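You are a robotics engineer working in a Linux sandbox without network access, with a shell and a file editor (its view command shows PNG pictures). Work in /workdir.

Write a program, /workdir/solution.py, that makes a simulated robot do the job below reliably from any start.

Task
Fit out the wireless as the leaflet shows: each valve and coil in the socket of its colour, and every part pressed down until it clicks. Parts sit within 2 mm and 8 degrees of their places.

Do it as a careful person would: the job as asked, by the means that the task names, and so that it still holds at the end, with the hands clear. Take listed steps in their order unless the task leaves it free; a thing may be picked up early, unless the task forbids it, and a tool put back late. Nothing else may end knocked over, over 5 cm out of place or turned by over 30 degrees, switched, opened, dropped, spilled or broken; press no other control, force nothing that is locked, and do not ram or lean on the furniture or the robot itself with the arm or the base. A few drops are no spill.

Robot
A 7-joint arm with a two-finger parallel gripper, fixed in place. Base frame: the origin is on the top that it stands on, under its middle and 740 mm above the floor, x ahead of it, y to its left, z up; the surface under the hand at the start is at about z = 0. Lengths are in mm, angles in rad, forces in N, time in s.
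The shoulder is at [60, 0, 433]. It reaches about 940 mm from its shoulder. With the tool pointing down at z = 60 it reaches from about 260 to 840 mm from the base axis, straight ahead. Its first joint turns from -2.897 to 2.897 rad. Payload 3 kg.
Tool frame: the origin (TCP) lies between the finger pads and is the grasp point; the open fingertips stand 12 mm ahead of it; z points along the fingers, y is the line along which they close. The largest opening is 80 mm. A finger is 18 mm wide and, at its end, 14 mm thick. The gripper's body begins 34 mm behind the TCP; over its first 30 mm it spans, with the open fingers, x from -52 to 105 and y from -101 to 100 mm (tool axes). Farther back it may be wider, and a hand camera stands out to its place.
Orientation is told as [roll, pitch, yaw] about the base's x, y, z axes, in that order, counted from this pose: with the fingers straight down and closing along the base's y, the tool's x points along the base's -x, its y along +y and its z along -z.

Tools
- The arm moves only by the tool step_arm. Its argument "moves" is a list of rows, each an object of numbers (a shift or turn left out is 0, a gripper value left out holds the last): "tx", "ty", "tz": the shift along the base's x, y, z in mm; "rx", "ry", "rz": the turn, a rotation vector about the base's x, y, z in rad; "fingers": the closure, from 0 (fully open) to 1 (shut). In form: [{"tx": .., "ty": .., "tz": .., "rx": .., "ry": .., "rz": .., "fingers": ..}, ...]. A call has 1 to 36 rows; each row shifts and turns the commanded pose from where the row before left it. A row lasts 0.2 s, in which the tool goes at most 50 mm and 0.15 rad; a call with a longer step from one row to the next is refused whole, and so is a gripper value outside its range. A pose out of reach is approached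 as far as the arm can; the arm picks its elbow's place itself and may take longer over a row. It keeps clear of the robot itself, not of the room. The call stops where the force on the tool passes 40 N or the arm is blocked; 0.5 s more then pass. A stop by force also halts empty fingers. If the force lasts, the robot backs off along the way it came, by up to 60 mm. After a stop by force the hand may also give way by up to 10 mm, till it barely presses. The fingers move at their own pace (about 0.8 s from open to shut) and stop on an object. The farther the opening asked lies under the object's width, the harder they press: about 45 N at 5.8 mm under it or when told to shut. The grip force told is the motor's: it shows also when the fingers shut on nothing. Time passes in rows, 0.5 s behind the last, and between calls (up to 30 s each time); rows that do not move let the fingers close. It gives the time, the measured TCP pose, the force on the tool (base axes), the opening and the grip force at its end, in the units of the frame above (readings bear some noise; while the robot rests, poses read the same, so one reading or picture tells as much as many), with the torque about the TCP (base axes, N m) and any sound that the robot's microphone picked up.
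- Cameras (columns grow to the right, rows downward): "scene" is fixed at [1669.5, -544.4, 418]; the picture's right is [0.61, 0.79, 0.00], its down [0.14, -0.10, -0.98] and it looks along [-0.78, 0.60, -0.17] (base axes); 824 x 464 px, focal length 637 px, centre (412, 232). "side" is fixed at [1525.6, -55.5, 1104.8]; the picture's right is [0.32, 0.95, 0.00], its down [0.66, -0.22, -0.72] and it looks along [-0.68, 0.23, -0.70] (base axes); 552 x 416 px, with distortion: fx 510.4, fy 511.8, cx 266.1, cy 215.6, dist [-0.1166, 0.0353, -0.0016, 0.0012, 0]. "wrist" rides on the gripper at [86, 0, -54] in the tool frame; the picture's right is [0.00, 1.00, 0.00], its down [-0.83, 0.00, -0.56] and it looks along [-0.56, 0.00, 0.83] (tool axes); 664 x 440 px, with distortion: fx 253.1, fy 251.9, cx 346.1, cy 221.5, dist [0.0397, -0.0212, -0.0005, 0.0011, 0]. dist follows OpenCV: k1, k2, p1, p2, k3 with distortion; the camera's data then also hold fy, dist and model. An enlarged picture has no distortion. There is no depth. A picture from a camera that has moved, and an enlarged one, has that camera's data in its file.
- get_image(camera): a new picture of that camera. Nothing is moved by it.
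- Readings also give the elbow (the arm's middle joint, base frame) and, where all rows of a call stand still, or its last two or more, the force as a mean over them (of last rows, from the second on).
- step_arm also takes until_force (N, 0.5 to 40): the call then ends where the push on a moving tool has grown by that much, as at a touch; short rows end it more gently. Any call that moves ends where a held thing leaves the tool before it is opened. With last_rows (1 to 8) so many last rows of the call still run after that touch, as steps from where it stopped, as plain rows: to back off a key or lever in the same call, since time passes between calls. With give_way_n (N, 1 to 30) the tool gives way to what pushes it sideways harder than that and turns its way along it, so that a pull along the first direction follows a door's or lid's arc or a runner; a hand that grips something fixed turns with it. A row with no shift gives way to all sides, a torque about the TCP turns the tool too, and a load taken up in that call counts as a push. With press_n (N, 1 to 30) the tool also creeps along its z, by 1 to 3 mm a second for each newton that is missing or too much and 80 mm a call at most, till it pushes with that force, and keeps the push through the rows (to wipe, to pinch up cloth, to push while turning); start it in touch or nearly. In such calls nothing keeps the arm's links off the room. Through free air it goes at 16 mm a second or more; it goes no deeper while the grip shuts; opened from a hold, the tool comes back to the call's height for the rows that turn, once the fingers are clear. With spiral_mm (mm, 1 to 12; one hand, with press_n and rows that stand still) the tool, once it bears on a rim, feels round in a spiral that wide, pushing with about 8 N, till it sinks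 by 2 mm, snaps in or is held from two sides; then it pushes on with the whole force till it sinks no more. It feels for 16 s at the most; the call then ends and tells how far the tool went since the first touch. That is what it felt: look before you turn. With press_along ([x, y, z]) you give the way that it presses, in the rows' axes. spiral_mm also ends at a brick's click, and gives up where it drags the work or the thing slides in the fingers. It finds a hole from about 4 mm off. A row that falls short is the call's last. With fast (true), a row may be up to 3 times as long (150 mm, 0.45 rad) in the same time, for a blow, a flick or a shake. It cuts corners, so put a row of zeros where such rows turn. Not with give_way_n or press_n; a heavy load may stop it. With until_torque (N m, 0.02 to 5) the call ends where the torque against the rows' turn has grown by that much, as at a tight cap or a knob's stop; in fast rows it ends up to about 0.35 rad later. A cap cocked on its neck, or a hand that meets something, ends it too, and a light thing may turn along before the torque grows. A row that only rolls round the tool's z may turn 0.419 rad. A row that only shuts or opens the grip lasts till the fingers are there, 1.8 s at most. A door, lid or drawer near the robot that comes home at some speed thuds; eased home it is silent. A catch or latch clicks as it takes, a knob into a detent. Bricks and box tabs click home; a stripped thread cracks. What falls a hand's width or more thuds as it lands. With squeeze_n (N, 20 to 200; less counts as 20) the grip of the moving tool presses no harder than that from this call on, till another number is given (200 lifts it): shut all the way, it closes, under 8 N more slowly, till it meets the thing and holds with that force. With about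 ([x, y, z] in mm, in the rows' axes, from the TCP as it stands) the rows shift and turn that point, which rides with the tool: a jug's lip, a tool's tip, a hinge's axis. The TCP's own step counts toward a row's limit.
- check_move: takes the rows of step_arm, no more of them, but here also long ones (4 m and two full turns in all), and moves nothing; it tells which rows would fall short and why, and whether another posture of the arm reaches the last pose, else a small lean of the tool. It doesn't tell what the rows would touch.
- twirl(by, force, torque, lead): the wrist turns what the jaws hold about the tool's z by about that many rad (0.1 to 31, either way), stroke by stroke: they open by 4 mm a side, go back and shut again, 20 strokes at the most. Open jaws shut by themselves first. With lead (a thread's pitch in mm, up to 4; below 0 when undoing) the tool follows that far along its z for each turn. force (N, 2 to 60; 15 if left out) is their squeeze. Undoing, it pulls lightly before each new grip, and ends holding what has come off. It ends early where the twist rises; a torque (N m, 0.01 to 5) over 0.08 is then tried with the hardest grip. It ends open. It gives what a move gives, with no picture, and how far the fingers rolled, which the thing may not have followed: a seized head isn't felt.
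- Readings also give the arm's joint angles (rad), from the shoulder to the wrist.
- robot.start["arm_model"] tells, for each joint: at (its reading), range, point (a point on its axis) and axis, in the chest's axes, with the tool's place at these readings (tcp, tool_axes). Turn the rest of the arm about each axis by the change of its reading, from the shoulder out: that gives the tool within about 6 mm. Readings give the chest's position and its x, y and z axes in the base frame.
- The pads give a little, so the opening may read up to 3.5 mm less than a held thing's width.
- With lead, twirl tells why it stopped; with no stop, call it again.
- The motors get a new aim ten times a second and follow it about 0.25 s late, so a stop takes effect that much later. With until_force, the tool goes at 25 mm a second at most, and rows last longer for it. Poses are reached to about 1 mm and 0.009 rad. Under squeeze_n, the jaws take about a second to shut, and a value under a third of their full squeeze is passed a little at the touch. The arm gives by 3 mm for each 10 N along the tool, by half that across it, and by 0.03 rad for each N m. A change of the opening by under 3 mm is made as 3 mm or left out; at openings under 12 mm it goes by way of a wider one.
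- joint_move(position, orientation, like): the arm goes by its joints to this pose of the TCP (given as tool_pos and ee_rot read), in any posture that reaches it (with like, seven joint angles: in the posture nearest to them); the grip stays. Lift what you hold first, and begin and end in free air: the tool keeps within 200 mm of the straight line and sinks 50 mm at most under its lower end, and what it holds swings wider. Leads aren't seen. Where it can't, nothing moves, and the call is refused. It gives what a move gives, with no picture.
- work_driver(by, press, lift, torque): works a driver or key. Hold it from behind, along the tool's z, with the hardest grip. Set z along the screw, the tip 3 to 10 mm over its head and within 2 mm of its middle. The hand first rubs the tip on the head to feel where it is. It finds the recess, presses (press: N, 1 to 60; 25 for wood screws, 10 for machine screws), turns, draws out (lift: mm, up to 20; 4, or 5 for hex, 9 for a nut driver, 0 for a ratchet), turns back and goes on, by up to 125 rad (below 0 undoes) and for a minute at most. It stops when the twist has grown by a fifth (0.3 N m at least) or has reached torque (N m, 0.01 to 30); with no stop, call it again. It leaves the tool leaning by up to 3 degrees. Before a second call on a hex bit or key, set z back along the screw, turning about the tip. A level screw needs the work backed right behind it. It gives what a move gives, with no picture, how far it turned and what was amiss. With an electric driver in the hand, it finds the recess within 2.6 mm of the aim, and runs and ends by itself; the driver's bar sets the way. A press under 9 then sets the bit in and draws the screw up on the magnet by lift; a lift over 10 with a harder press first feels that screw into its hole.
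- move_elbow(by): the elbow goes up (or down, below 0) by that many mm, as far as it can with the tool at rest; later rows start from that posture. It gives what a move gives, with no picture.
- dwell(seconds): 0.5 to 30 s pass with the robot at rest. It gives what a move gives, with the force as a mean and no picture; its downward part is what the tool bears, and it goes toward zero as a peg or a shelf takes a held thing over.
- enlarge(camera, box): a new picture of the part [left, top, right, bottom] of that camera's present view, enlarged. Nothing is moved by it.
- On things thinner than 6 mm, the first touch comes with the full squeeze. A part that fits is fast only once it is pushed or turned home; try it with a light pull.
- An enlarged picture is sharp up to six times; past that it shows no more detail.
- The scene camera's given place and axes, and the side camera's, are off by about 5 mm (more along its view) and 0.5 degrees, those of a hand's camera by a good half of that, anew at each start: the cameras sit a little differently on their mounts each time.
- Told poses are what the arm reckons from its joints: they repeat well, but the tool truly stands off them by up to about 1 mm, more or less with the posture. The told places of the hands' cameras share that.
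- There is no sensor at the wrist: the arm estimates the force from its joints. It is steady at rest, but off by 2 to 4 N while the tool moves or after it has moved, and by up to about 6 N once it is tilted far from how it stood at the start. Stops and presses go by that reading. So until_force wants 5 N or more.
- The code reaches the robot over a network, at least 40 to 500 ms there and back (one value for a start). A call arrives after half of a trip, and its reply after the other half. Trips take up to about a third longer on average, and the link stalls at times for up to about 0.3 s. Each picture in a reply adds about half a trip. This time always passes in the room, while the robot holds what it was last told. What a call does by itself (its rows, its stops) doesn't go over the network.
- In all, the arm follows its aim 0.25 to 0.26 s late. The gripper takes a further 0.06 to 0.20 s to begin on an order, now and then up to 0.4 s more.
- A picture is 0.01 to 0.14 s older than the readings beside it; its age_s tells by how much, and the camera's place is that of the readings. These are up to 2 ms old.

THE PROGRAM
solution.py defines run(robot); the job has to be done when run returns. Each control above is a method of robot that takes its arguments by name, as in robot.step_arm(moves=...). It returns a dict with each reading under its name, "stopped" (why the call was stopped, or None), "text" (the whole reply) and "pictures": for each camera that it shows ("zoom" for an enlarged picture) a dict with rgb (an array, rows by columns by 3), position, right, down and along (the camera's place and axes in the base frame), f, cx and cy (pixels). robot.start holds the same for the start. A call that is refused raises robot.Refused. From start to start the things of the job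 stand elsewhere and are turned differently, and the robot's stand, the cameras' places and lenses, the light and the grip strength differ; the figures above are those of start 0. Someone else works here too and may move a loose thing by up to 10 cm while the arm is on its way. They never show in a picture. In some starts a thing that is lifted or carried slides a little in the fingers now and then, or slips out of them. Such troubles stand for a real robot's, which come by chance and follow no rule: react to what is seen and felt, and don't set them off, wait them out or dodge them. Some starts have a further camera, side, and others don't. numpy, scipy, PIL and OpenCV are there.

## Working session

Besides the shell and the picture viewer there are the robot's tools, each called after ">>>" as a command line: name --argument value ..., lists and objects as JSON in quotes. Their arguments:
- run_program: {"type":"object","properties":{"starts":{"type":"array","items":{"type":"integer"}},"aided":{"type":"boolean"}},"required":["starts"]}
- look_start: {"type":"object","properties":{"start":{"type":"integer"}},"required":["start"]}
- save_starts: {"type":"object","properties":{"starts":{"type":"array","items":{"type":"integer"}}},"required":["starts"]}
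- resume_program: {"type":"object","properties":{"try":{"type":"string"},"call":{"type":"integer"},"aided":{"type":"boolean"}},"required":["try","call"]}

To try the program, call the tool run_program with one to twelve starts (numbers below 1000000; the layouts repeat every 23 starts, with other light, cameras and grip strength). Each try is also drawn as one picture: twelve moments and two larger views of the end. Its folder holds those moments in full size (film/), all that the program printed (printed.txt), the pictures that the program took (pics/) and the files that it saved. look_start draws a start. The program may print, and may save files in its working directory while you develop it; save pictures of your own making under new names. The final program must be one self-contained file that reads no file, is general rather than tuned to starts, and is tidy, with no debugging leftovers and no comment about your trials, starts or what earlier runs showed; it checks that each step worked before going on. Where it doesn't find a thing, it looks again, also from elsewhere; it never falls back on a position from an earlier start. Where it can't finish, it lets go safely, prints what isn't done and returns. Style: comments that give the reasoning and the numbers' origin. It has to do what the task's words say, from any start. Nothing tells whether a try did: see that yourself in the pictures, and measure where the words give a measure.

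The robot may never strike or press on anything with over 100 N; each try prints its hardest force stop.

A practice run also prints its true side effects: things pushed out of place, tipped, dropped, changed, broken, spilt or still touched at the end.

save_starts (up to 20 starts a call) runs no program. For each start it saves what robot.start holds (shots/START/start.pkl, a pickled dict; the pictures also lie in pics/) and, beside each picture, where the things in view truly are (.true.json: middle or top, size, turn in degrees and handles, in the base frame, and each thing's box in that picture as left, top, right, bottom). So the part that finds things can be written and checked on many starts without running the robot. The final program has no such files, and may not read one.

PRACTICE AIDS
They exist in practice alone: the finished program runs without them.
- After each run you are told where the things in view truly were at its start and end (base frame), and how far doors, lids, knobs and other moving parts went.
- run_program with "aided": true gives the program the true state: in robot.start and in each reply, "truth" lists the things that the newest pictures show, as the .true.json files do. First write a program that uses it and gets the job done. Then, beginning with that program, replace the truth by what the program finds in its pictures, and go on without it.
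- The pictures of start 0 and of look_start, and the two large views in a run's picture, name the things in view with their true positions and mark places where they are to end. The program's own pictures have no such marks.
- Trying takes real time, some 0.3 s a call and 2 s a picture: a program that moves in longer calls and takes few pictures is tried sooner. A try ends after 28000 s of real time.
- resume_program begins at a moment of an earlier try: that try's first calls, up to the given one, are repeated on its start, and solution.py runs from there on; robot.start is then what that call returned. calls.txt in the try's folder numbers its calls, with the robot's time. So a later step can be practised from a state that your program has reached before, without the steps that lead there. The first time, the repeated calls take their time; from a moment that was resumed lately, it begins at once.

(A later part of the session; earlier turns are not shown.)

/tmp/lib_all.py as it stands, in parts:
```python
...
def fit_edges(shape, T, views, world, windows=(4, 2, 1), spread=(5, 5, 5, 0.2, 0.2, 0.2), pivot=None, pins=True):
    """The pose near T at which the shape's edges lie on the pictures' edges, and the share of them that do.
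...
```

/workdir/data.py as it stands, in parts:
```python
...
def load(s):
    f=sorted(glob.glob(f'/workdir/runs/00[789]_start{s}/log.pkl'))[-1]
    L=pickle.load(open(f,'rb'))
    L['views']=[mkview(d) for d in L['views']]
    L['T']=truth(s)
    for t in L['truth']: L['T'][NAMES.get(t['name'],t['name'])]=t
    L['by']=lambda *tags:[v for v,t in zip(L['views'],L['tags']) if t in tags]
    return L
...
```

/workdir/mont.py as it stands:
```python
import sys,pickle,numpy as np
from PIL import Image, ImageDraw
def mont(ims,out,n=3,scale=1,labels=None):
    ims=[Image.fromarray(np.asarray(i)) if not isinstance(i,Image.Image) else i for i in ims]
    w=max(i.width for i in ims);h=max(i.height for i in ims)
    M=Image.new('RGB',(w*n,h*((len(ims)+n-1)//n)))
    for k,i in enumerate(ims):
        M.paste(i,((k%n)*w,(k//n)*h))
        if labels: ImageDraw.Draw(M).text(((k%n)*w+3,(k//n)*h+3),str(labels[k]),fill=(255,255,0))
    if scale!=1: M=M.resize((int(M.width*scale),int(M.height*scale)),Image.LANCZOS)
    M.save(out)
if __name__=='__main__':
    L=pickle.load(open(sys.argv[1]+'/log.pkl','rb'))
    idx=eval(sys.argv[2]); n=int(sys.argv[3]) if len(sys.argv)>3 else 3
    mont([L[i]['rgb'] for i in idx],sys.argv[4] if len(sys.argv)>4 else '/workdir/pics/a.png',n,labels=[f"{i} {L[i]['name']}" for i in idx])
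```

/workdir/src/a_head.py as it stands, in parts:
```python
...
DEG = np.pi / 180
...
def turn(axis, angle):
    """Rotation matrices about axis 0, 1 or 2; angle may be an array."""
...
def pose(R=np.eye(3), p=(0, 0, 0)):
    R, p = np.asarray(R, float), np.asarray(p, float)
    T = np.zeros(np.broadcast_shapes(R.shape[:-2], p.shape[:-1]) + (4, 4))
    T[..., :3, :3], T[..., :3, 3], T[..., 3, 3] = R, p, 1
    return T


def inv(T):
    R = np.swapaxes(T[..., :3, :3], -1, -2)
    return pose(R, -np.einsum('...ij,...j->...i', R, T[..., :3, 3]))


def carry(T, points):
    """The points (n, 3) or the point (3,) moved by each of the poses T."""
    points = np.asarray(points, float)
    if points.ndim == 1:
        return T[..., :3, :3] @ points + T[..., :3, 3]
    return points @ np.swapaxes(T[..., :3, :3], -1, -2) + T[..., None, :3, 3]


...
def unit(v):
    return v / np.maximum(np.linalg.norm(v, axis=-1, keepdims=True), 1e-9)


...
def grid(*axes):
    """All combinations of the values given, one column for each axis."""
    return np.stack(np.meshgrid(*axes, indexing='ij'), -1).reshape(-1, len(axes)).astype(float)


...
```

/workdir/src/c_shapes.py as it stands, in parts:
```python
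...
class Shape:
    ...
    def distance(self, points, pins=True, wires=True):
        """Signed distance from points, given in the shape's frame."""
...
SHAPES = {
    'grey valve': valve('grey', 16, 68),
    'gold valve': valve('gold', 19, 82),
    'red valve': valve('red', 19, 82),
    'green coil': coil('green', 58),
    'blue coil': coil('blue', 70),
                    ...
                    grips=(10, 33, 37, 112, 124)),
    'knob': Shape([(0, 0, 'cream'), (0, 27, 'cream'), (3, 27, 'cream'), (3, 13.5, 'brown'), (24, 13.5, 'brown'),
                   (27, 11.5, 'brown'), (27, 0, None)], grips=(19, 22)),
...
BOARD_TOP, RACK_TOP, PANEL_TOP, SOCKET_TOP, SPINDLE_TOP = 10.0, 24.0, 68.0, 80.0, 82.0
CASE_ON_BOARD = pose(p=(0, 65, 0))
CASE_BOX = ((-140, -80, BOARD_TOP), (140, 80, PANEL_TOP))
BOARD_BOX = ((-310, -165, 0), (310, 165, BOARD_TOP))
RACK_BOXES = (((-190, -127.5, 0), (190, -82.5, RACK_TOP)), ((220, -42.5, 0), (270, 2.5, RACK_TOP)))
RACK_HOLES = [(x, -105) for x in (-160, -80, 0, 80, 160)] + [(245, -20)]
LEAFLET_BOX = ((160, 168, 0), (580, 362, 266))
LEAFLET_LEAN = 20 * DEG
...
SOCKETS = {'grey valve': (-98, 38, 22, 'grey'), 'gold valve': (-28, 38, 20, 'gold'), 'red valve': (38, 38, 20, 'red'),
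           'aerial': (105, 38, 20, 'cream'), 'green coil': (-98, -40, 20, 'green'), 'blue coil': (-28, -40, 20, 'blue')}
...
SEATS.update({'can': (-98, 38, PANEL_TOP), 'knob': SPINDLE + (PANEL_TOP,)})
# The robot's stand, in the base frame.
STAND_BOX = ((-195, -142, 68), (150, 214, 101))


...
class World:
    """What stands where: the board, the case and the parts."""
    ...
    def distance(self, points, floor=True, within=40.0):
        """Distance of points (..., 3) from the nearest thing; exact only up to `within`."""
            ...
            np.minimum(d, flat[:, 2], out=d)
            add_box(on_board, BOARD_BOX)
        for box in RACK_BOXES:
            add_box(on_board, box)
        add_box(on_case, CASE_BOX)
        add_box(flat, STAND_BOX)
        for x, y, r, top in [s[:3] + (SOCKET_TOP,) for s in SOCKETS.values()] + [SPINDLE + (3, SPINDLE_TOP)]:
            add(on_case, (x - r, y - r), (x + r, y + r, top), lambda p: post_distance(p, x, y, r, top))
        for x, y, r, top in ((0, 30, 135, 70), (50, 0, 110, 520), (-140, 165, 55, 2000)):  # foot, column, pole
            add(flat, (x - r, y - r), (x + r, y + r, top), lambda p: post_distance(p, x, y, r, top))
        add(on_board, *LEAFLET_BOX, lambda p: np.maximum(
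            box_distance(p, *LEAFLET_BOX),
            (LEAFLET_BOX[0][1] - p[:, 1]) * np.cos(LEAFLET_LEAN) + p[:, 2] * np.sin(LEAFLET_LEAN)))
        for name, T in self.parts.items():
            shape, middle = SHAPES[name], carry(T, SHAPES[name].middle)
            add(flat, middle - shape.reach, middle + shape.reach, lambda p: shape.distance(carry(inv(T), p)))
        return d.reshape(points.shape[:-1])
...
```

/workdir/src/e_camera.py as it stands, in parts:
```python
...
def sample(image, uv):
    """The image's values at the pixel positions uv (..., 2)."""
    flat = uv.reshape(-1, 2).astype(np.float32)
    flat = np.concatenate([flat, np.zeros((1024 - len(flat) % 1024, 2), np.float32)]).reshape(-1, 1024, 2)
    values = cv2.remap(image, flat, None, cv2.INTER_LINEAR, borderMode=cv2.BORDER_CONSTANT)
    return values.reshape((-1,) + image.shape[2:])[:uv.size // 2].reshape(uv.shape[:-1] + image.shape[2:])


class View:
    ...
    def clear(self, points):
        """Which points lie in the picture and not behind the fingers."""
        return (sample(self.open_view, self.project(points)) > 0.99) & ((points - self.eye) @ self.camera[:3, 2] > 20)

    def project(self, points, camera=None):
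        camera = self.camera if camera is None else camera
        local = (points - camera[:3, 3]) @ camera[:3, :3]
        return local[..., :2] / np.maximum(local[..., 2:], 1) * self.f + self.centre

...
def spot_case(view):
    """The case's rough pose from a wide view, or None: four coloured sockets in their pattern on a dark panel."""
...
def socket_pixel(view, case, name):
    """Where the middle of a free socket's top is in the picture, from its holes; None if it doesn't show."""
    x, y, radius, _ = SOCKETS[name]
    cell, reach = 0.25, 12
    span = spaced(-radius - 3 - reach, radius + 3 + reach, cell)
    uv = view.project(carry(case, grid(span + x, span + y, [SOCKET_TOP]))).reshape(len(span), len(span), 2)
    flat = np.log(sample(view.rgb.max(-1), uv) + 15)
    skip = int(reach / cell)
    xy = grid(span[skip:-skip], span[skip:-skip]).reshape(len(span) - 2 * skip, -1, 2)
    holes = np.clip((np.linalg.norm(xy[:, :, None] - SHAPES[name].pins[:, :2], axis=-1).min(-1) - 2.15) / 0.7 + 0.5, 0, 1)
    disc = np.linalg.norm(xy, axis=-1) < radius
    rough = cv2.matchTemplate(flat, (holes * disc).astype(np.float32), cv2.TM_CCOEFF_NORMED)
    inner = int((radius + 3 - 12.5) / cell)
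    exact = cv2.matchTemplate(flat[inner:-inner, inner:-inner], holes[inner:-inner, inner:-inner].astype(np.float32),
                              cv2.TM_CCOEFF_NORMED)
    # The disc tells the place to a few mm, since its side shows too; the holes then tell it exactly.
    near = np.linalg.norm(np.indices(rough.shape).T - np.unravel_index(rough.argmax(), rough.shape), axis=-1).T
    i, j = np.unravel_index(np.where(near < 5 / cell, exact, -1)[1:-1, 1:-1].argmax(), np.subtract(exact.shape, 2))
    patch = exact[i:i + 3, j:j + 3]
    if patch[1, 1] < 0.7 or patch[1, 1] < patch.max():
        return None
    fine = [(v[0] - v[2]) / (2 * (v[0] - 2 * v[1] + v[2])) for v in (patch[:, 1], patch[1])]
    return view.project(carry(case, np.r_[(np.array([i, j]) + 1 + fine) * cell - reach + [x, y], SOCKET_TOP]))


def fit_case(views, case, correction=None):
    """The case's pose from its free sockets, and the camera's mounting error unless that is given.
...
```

View /workdir/pics/a.png

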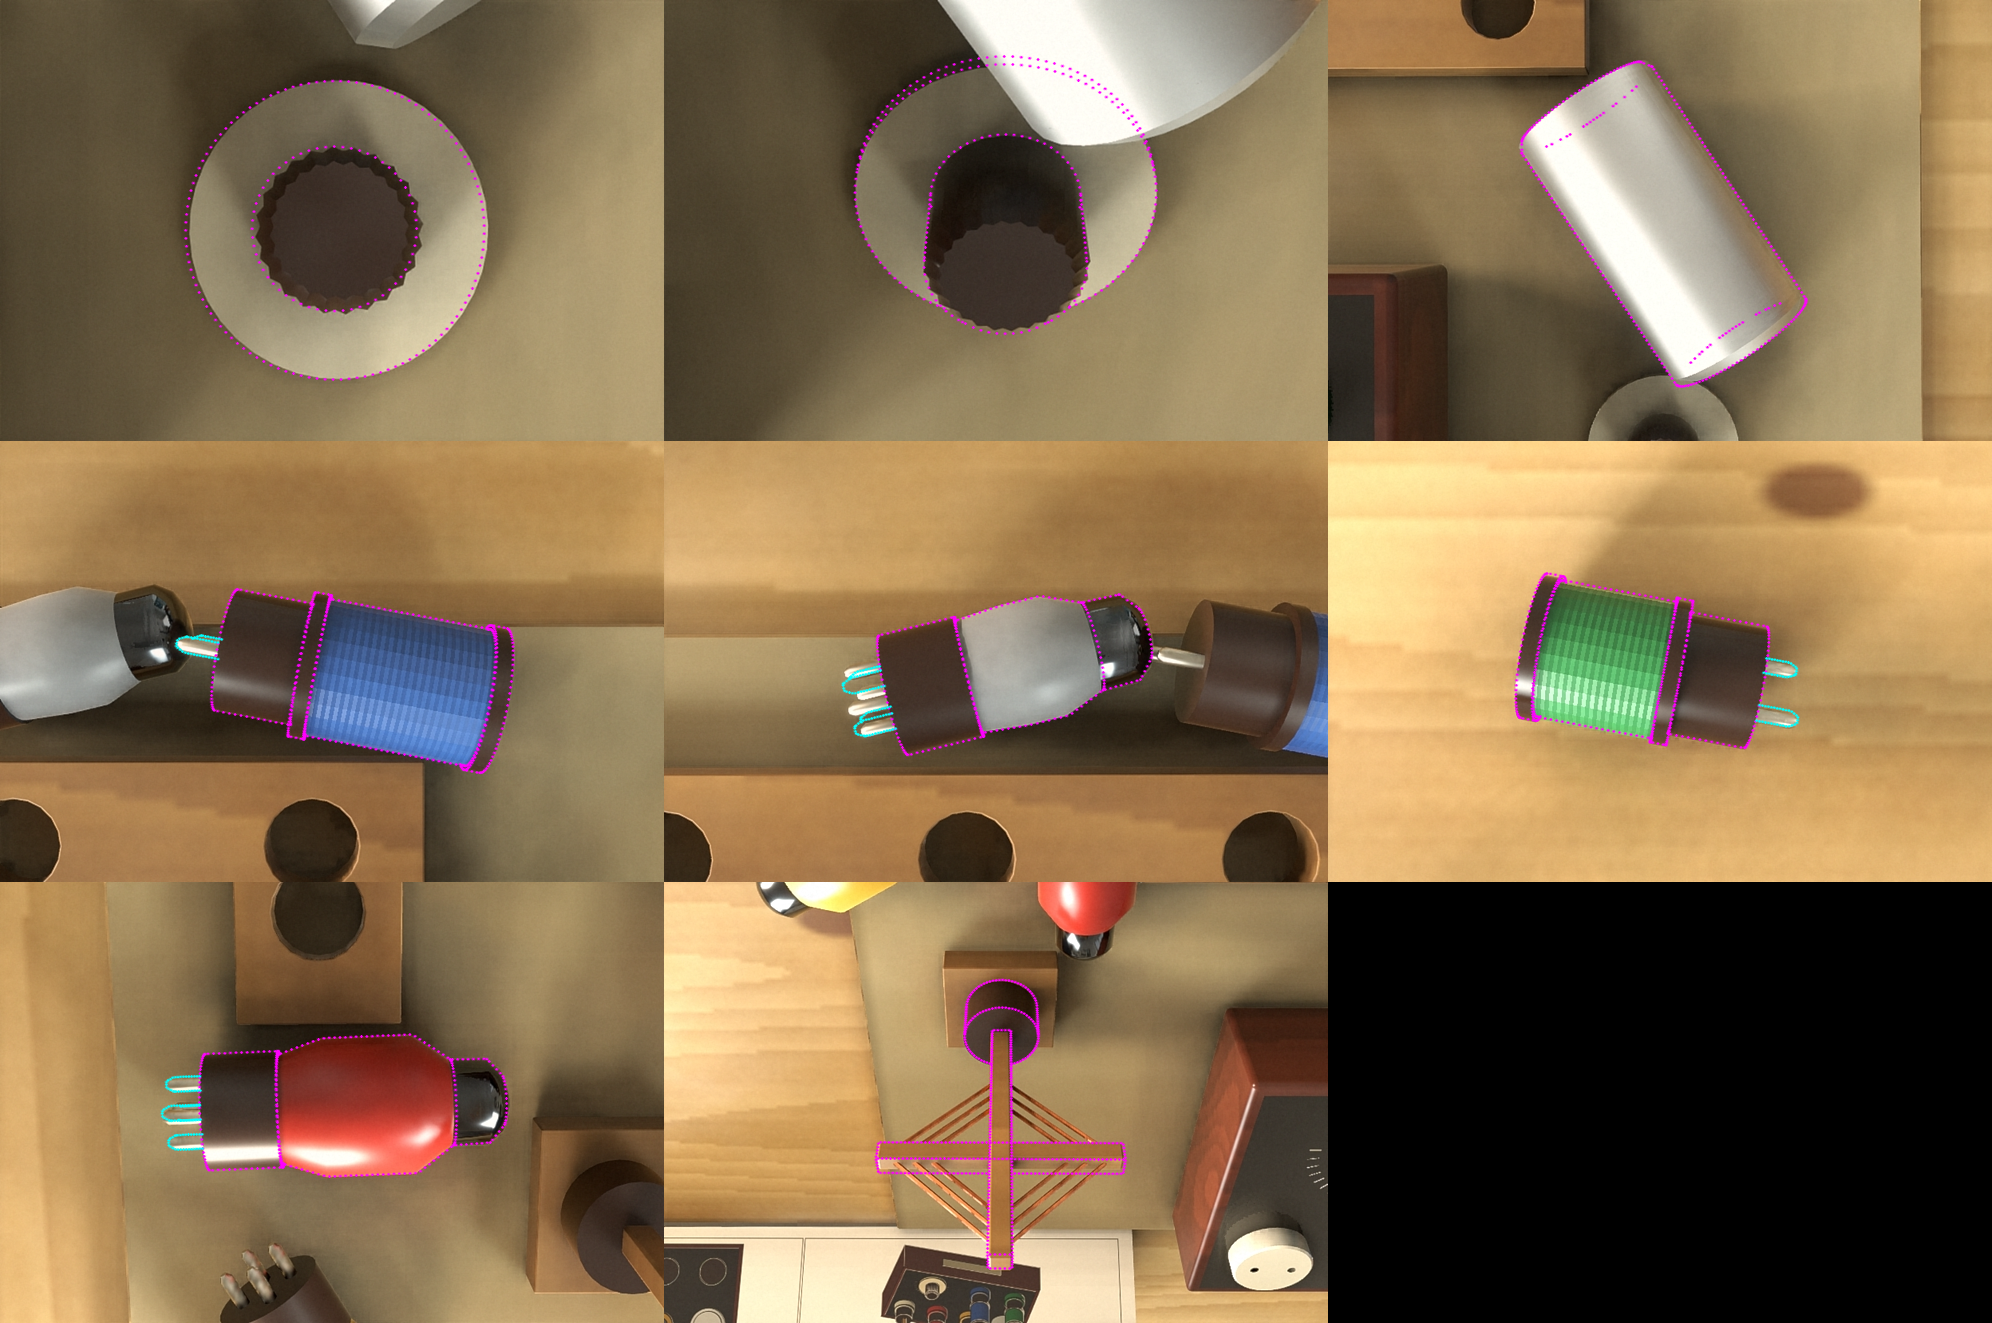

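```bash
cd /workdir && sed -i 's/cell, reach = 0.25, 12/cell, reach = 0.25, 24/' src/e_camera.py && python - <<'EOF'
p='/workdir/src/c_shapes.py'; s=open(p).read()
s=s.replace("(3, 27, 'cream'), (3, 13.5, 'brown'), (24, 13.5, 'brown')","(2, 27, 'cream'), (2, 13.5, 'brown'), (24, 13.5, 'brown')")
open(p,'w').write(s)
EOF
cat > t3.py <<'EOF'
from data import *
import time
np.set_printoptions(suppress=True,precision=1,linewidth=160)
GT={}
for s in range(23):
    D=load(s); vs=D['by']('cal')
    case=spot_case(D['by']('scan')[-1])
    for v in vs: v.camera=v.told
    case,corr,n=fit_case(vs,case)
    for v in D['views']: v.camera=v.told@corr
    case,corr,n2=fit_case(vs,case)
    for v in D['views']: v.camera=v.told@corr
    world=World(case@inv(CASE_ON_BOARD),case); parts={}; out=[]
    vs=D['by']('survey','cal')
    for name,sh in SHAPES.items():
        t=D['T'][name]; best=None
        azs=[t['yaw']+90,t['yaw']-90] if 80<t['tilt']<100 and name!='aerial' else range(0,360,20) if t['tilt']>3 else [t['yaw']]
        for az in azs:
          for spin in ((90,60,120) if t['tilt']>3 else (0,)) if name=='aerial' else (0,):
            R=turn(2,az*DEG)@turn(1,t['tilt']*DEG)@turn(2,spin*DEG)
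            T=pose(R,t['centre'])@pose(p=-sh.middle)
            T,sc=fit_edges(sh,T,vs,world,(4,2),spread=(1,1,1,.1,.1,.2),pins=False)
            if best is None or sc>best[0]: best=(sc,T)
        T,sc=fit_edges(sh,best[1],vs,world,(2,2),spread=(1,1,1,.1,.1,.2),pins=False)
        parts[name]=T
        out.append('%s %.2f %.1f %.0f'%(name[:4],sc,np.linalg.norm(carry(T,sh.middle)-t['centre']),np.arccos(T[2,2])/DEG-t['tilt']))
    GT[s]=dict(case=case,corr=corr,parts=parts)
    print(s,n,n2,case[:2,3]-D['T']['case']['centre'][:2],' | '.join(out),flush=True)
pickle.dump(GT,open('gt.pkl','wb'))
EOF
time python t3.py
```

```text
0 24 24 [-0.5  0.5] grey 0.45 0.6 0 | gold 0.51 0.5 2 | red  0.42 1.0 -1 | gree 0.48 0.3 0 | blue 0.46 0.9 -0 | can 0.50 1.7 -1 | aeri 0.47 0.9 0 | knob 0.59 1.8 1
1 24 24 [0.8 0.1] grey 0.44 1.8 0 | gold 0.39 1.3 1 | red  0.36 1.4 -0 | gree 0.38 1.2 0 | blue 0.04 2.4 1 | can 0.44 2.0 1 | aeri 0.43 1.2 0 | knob 0.38 0.7 1
2 24 24 [-1.3 -0.2] grey 0.38 2.3 -0 | gold 0.44 2.0 -1 | red  0.49 1.0 0 | gree 0.08 1.3 4 | blue 0.37 2.2 0 | can 0.43 2.4 1 | aeri 0.37 2.7 -2 | knob 0.68 1.5 3
3 24 24 [0.9 0.2] grey 0.43 1.1 1 | gold 0.41 1.6 -1 | red  0.42 1.1 -0 | gree 0.48 1.2 -0 | blue 0.44 0.9 -1 | can 0.47 2.1 0 | aeri 0.17 3.4 -1 | knob 0.57 1.5 0
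4 24 24 [-0.5 -0.1] grey 0.39 1.4 -2 | gold 0.48 1.1 -1 | red  0.39 0.2 -1 | gree 0.33 0.6 -0 | blue 0.10 1.8 -1 | can 0.48 0.8 -1 | aeri 0.39 0.9 0 | knob 0.54 1.8 0
5 24 24 [-0.2 -0.2] grey 0.54 0.9 1 | gold 0.13 6.6 -10 | red  0.54 0.7 0 | gree 0.43 0.9 0 | blue 0.44 1.1 -1 | can 0.48 1.0 0 | aeri 0.35 2.2 3 | knob 0.69 1.5 1
6 24 24 [0.3 0.6] grey 0.44 0.9 0 | gold 0.40 1.0 -1 | red  0.40 5.2 1 | gree 0.36 1.5 1 | blue 0.39 1.6 0 | can 0.50 1.6 -0 | aeri 0.43 5.0 0 | knob 0.57 1.0 1
7 24 24 [-0.8  0.9] grey 0.35 1.1 0 | gold 0.37 1.2 -1 | red  0.30 1.2 -2 | gree 0.29 1.5 0 | blue 0.31 1.3 -0 | can 0.38 2.6 -1 | aeri 0.18 3.7 -2 | knob 0.46 3.4 0
8 24 24 [0.2 0.3] grey 0.46 2.3 -4 | gold 0.39 1.5 1 | red  0.35 1.4 -0 | gree 0.36 1.2 -1 | blue 0.39 1.5 0 | can 0.44 1.2 1 | aeri 0.30 1.4 -0 | knob 0.47 1.1 2
9 24 24 [-0.2 -0.8] grey 0.45 1.6 0 | gold 0.35 1.3 3 | red  0.37 2.1 -2 | gree 0.51 1.4 1 | blue 0.40 1.4 0 | can 0.53 2.7 0 | aeri 0.43 2.0 0 | knob 0.71 3.6 2
10 23 23 [ 1.  -0.3] grey 0.55 1.6 1 | gold 0.50 2.0 2 | red  0.49 1.9 1 | gree 0.06 3.1 -3 | blue 0.48 2.1 -0 | can 0.52 1.9 -0 | aeri 0.36 1.4 -0 | knob 0.51 1.3 0
11 23 23 [0.8 1.3] grey 0.13 2.6 1 | gold 0.06 0.9 3 | red  0.43 1.2 1 | gree 0.27 1.4 -0 | blue 0.32 1.3 -2 | can 0.34 1.7 -0 | aeri 0.26 1.0 1 | knob 0.48 2.2 1
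12 24 24 [ 0.1 -0.5] grey 0.41 1.6 -1 | gold 0.43 1.3 0 | red  0.55 0.9 1 | gree 0.13 4.0 2 | blue 0.45 1.4 0 | can 0.42 1.0 1 | aeri 0.33 1.9 2 | knob 0.64 2.2 0
13 24 24 [ 0.4 -0.9] grey 0.37 1.6 -0 | gold 0.39 1.6 1 | red  0.30 0.8 0 | gree 0.26 1.4 0 | blue 0.29 1.7 -0 | can 0.52 1.4 -1 | aeri 0.40 2.5 0 | knob 0.57 3.2 2
14 24 24 [ 0.  -0.1] grey 0.42 0.5 1 | gold 0.46 1.3 -2 | red  0.47 0.9 2 | gree 0.44 0.7 0 | blue 0.13 0.9 -3 | can 0.48 0.5 -0 | aeri 0.18 3.3 -7 | knob 0.57 1.8 1
15 24 24 [0.9 0.3] grey 0.41 1.1 -0 | gold 0.42 1.3 -0 | red  0.42 1.3 1 | gree 0.43 1.1 0 | blue 0.40 1.5 0 | can 0.49 1.6 -0 | aeri 0.28 1.8 1 | knob 0.51 2.4 4
16 24 24 [-0.6  0.1] grey 0.07 3.0 -6 | gold 0.50 1.0 0 | red  0.41 0.8 0 | gree 0.48 1.6 0 | blue 0.50 1.0 -1 | can 0.53 1.5 1 | aeri 0.36 2.4 2 | knob 0.60 1.4 0
17 23 23 [0.5 0.7] grey 0.28 0.9 0 | gold 0.05 1.0 -2 | red  0.31 1.4 1 | gree 0.32 1.6 -0 | blue 0.30 1.8 0 | can 0.37 1.6 0 | aeri 0.29 1.1 2 | knob 0.51 2.5 1
18 24 24 [0.3 0. ] grey 0.51 1.9 1 | gold 0.47 2.0 0 | red  0.45 1.8 1 | gree 0.52 2.0 0 | blue 0.48 1.6 -1 | can 0.45 2.2 0 | aeri 0.41 2.5 2 | knob 0.71 1.8 2
19 24 24 [-0.  -0.5] grey 0.41 0.7 -2 | gold 0.37 1.2 -0 | red  0.42 0.2 0 | gree 0.45 1.0 0 | blue 0.45 1.0 -0 | can 0.47 1.6 4 | aeri 0.42 3.0 -1 | knob 0.59 2.1 1
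20 24 24 [-0.5 -0.3] grey 0.42 1.3 -0 | gold 0.40 1.6 0 | red  0.39 1.3 -0 | gree 0.40 1.4 -1 | blue 0.45 1.6 -1 | can 0.41 0.5 -2 | aeri 0.34 2.6 2 | knob 0.62 1.0 1
21 24 24 [-0.8  0.1] grey 0.31 1.9 -1 | gold 0.08 1.9 4 | red  0.35 1.7 0 | gree 0.28 2.2 2 | blue 0.27 2.0 1 | can 0.21 1.6 -1 | aeri 0.27 3.3 -1 | knob 0.40 2.1 1
22 24 24 [0.1 0.4] grey 0.40 2.0 -0 | gold 0.07 1.6 0 | red  0.39 1.4 -1 | gree 0.35 1.4 1 | blue 0.37 1.3 -0 | can 0.39 1.8 0 | aeri 0.46 1.2 0 | knob 0.58 1.5 2
real	3m12.379s
user	3m41.556s
sys	0m0.721s
```

```bash
cd /workdir && cat > t4.py <<'EOF'
from data import *
np.set_printoptions(suppress=True,precision=1,linewidth=160)
GT=pickle.load(open('gt.pkl','rb')); E=[]; ims=[]
for s in range(23):
    D=load(s); G=GT[s]; case=G['case']
    for v in D['views']: v.camera=v.told@G['corr']
    world=World(case@inv(CASE_ON_BOARD),case); vs=D['by']('survey','cal')
    for name,sh in SHAPES.items():
        t=D['T'][name]
        T,sc=fit_edges(sh,G['parts'][name],vs,world,(2,),spread=(1,1,1,.1,.1,.2),pins=False)
        if sc<0.2:
            best=None
            for az in range(0,360,15):
              for spin in (90,70,110,50,130) if name=='aerial' else (0,):
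                R=turn(2,az*DEG)@turn(1,t['tilt']*DEG)@turn(2,spin*DEG)
                T,sc=fit_edges(sh,pose(R,t['centre'])@pose(p=-sh.middle),D['by']('survey'),world,(4,2),spread=(1,1,1,.1,.1,.2),pins=False)
                if best is None or sc>best[0]: best=(sc,T)
            T,sc=fit_edges(sh,best[1],vs,world,(2,2),spread=(1,1,1,.1,.1,.2),pins=False)
            print(s,name,sc,carry(T,sh.middle)-t['centre'])
        G['parts'][name]=T; E.append(carry(T,sh.middle)-t['centre'])
E=np.array(E).reshape(23,8,3); print(E.mean(0)); print(E.std(0))
pickle.dump(GT,open('gt.pkl','wb'))
ims=[]
for s in (0,4,10,16,17,22):
    D=load(s); case=GT[s]['case']; board=case@inv(CASE_ON_BOARD)
    xs=np.arange(-900,900,3.0); ys=np.arange(600,-700,-3.0)
    P=carry(board,grid(xs,ys,[0])).reshape(len(xs),len(ys),3).transpose(1,0,2)
    best=np.full(P.shape[:2],0.0); out=np.zeros(P.shape,np.uint8)
    for v in D['views']:
        uv=v.project(P); w=unit(v.eye-P)[...,2]*v.clear(P)
        m=w>best; out[m]=sample(v.rgb,uv)[m]; best=np.maximum(best,w)
    out[::33][:0]=0
    for k in range(0,600,100): out[:,k]=255
    for k in range(0,430,100): out[k]=255
    ims.append(out)
mont(ims,'pics/a.png',3)
EOF
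time python t4.py
```

```text
1 blue coil 0.47360405094032915 [0.7 0.4 0.1]
2 green coil 0.4022619840322775 [-0.7 -0.3 -1.9]
3 aerial 0.4252486325482386 [ 0.9 -0.1 -0.9]
4 blue coil 0.3768258998292006 [-0.5  0.1 -0.6]
5 gold valve 0.45235438126163086 [ 0.5 -1.2 -0.7]
7 aerial 0.3348580063366868 [ 0.2 -0.1 -0.3]
10 green coil 0.352372865614355 [ 1.  -1.1 -0.7]
11 grey valve 0.3527758692837553 [ 0.3  1.3 -0.1]
11 gold valve 0.3176195886631612 [ 0.5  1.  -0.8]
12 green coil 0.42551340361142415 [-1.  -0.5  0.5]
14 blue coil 0.3727049481949334 [-0.1  0.9  0.1]
14 aerial 0.3899629825266431 [ 1.1  0.8 -1.7]
16 grey valve 0.4897954750906422 [-0.9  0.2  0.3]
17 gold valve 0.2609505719103988 [ 2.  -0.2  0.5]
21 gold valve 0.3655394493948655 [-2.   0.6  0.1]
22 gold valve 0.38202343226956137 [-0.6 -0.9 -1.7]
[[-0.2  0.1 -0.6]
 [-0.1 -0.  -0.6]
 [-0.1  0.1 -0.8]
 [-0.3 -0.  -0.6]
 [-0.2  0.  -0.5]
 [-0.2  0.1 -0.7]
 [-0.1 -0.  -1.1]
 [-0.1 -0.1  1.1]]
[[0.8 0.8 0.7]
 [1.  0.8 0.6]
 [0.9 0.6 1.2]
 [0.8 0.7 0.7]
 [0.9 0.7 0.7]
 [0.9 0.9 0.8]
 [1.1 1.1 1.2]
 [0.8 0.9 1.3]]
real	0m50.348s
user	0m50.771s
sys	0m0.442s
```

View /workdir/pics/a.png

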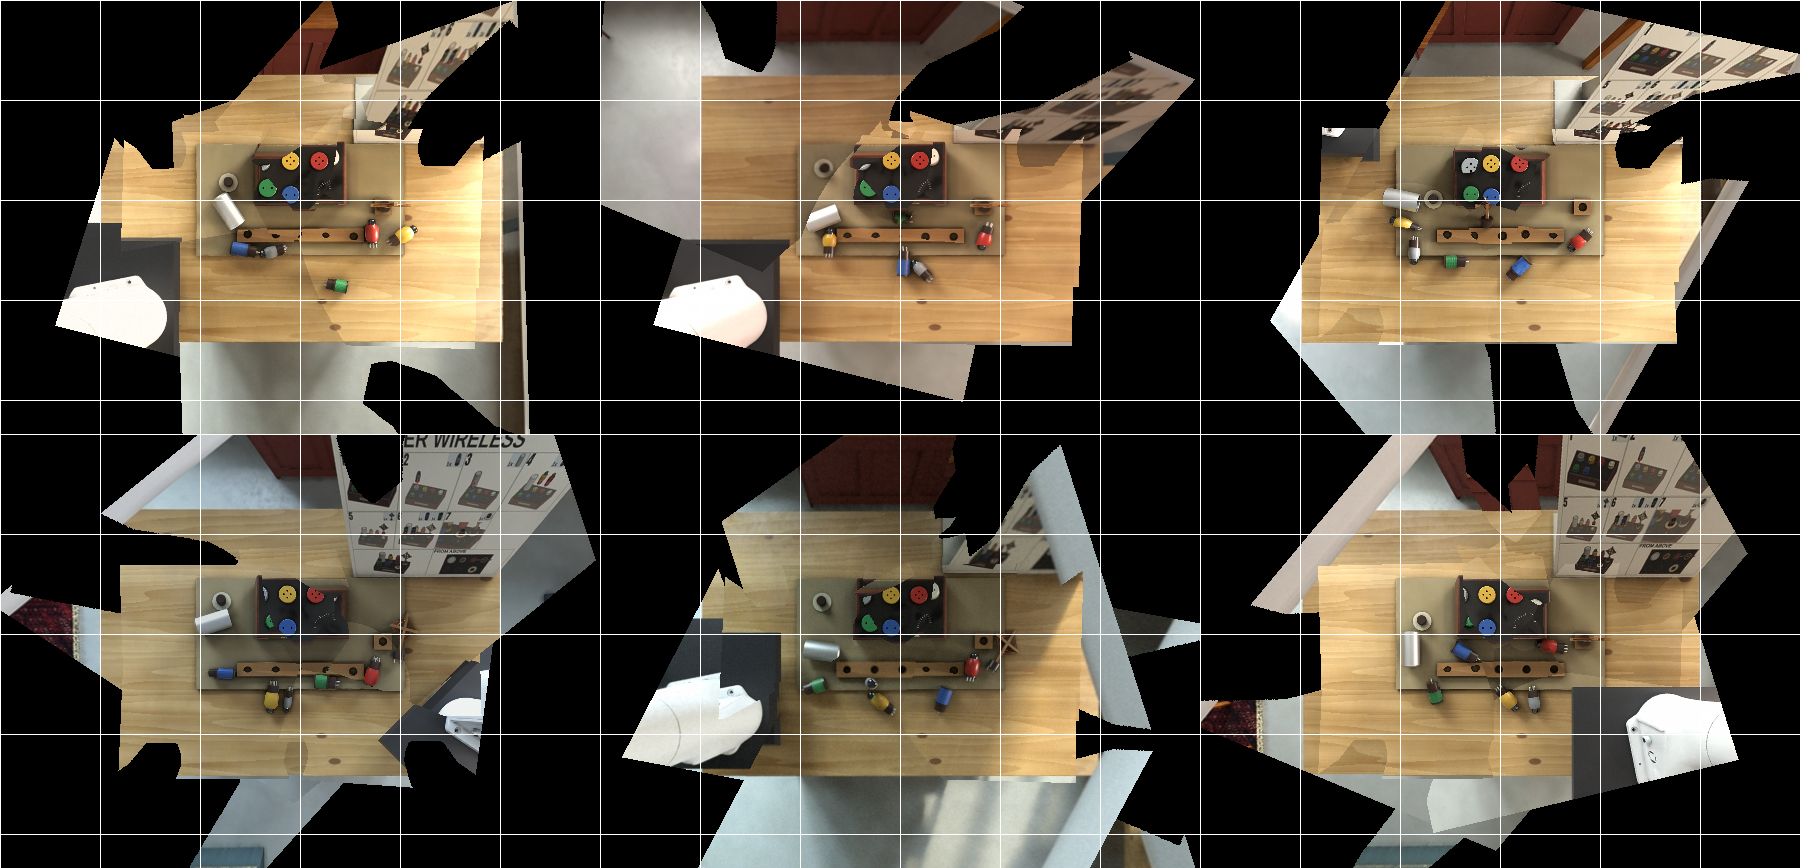

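```bash
cd /workdir && python -c "
from data import *
ims=[]
for s in (0,16,22,10,15,17):
    d=pickle.load(open(f'shots/{s}/start.pkl','rb')); ims.append(d['pictures']['scene']['rgb'])
mont(ims,'pics/a.png',2)"
```

```text
(no output)
```

View /workdir/pics/a.png

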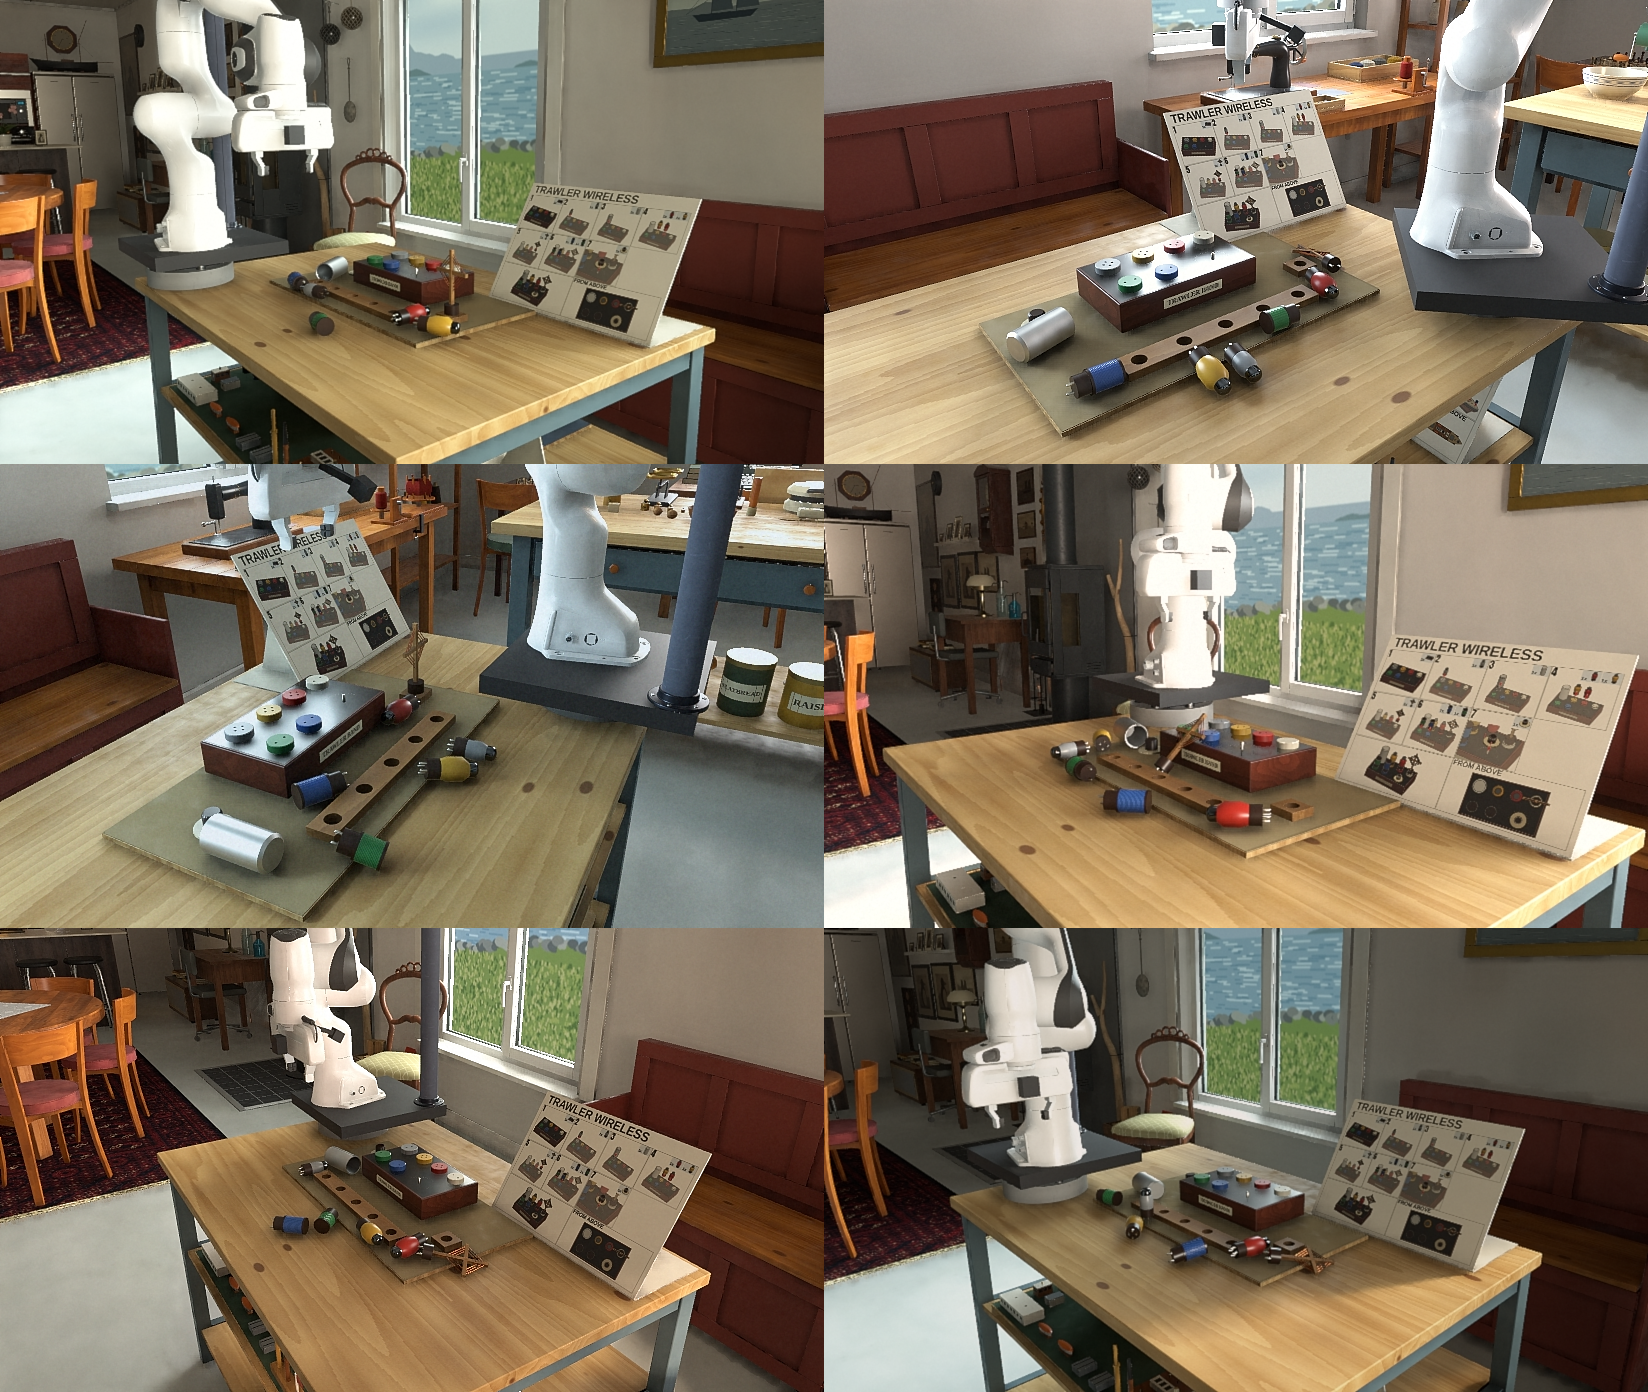

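```bash
cd /workdir && cat > src/g_find.py <<'EOF'


# --------------------------------------------------------------------------
# Finding the parts by their colours
# --------------------------------------------------------------------------

def draw_world(view, world, uv):
    """What should show at the pixels uv (n, 2): its distance, and its material ('' where that isn't known)."""
    rays = view.rays(uv)
    depth, material = np.full(len(uv), 3000.0), np.full(len(uv), '', 'U8')

    def enter(t, hit, name):
        nearer = hit & (t > 0) & (t < depth)
        depth[nearer], material[nearer] = t[nearer], np.broadcast_to(name, len(uv))[nearer]

    def local(T):
        return carry(inv(T), view.eye), rays @ T[:3, :3] + 1e-12

    def box(T, corners, side, top=None):
        eye, way = local(T)
        ends = (np.array(corners)[:, None] - eye) / way
        t = ends.min(0).max(1)
        point = eye + t[:, None] * way
        enter(t, t < ends.max(0).min(1), side if top is None else np.where(top(point), 'dark', side))

    def post(T, x, y, radius, top, name):
        eye, way = local(T @ pose(p=(x, y, 0)))
        a, b = (way[:, :2] ** 2).sum(1), way[:, :2] @ eye[:2]
        square = b * b - a * (eye[:2] @ eye[:2] - radius ** 2)
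        near, far = [(sign * np.sqrt(square.clip(0)) - b) / a for sign in (-1, 1)]
        ends = (np.array([[0], [top]]) - eye[2]) / way[:, 2]
        t = np.maximum(near, ends.min(0))
        enter(t, (square > 0) & (t < np.minimum(far, ends.max(0))), name)

    box(world.board, TABLE_BOX, 'pine')
    box(world.board, BOARD_BOX, 'board')
    for corners in RACK_BOXES:
        box(world.board, corners, 'beech', lambda p: np.min([np.hypot(*(p[:, :2] - h).T) for h in RACK_HOLES], 0) < 12)
    box(world.case, CASE_BOX, 'mahogany', lambda p: (np.abs(p[:, :2]) < np.subtract(CASE_BOX[1][:2], 5)).all(1))
    box(world.case, NAME_PLATE, 'cream')
    box(np.eye(4), STAND_BOX, '')
    box(world.board, (LEAFLET_BOX[0], LEAFLET_BOX[1][:2] + (2,)), '')
    box(world.board @ pose(turn(0, -LEAFLET_LEAN), LEAFLET_BOX[0]), ((0, 0, 0), (420, 5, 285)), '')
    for place in ROBOT_POSTS:
        post(np.eye(4), *place, '')
    for x, y, radius, colour in SOCKETS.values():
        post(world.case, x, y, radius, SOCKET_TOP, colour)
    for name, T in world.parts.items():
        shape = SHAPES[name]
        eye, way = local(T)
        t = way @ (shape.middle - eye)
        near = np.flatnonzero(np.linalg.norm(eye + t[:, None] * way - shape.middle, axis=1) < shape.reach + 2)
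        t -= shape.reach
        for _ in range(30):
            gap = shape.distance(eye + t[near, None] * way[near], wires=False) - 1
            t[near] += gap
        enter(t, np.isin(np.arange(len(uv)), near[gap < 0.3]), '')
    return depth, material
EOF
python - <<'EOF'
p='/workdir/src/c_shapes.py'; s=open(p).read()
s=s.replace("""BOARD_BOX = (""","""NAME_PLATE = ((-52, -80.5, 28), (52, -79, 50))
TABLE_BOX = ((-600, -425, -30), (600, 372, 0))
BOARD_BOX = (""",1)
s=s.replace("""# The robot's stand, in the base frame.
STAND_BOX = ((-195, -142, 68), (150, 214, 101))
""","""# The robot's stand in the base frame, and its foot, its column and the pole behind it (x, y, radius, top).
STAND_BOX = ((-195, -142, 68), (150, 214, 101))
ROBOT_POSTS = ((0, 30, 135, 70), (50, 0, 110, 520), (-140, 165, 55, 2000))
""")
s=s.replace("for x, y, r, top in ((0, 30, 135, 70), (50, 0, 110, 520), (-140, 165, 55, 2000)):  # foot, column, pole","for x, y, r, top in ROBOT_POSTS:")
open(p,'w').write(s)
EOF
cat > t5.py <<'EOF'
from data import *
import time
GT=pickle.load(open('gt.pkl','rb')); ims=[]
COL=dict(pine=(255,200,0),board=(0,255,0),beech=(255,0,0),dark=(0,0,255),mahogany=(255,0,255),cream=(255,255,255))
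for s,ks in ((0,(1,6)),(10,(2,8)),(22,(0,7)),(15,(0,5)),(16,(3,4))):
    D=load(s); G=GT[s]; case=G['case']
    world=World(case@inv(CASE_ON_BOARD),case,G['parts'])
    for k in ks:
        v=D['views'][k]; v.camera=v.told@G['corr']
        h,w=v.rgb.shape[:2]; uv=grid(range(h),range(w))[:,::-1]
        t0=time.time(); d,m=draw_world(v,world,uv); print(time.time()-t0)
        _,lab=np.unique(m,return_inverse=True); lab=lab.reshape(h,w); d=d.reshape(h,w)
        e=(lab!=np.roll(lab,1,0))|(lab!=np.roll(lab,1,1))|(np.abs(d-np.roll(d,1,0))>12)|(np.abs(d-np.roll(d,1,1))>12)|(v.open_view!=np.roll(v.open_view,1,0))|(v.open_view!=np.roll(v.open_view,1,1))
        im=v.rgb.astype(np.uint8); im[e]=(0,255,255); ims.append(im)
mont(ims[:9],'pics/a.png',3)
EOF
python t5.py
```

```text
0.611860990524292
0.6303620338439941
0.8123705387115479
0.6716811656951904
0.6048393249511719
0.7289912700653076
0.5803859233856201
0.581824541091919
0.606687068939209
0.5394847393035889
```

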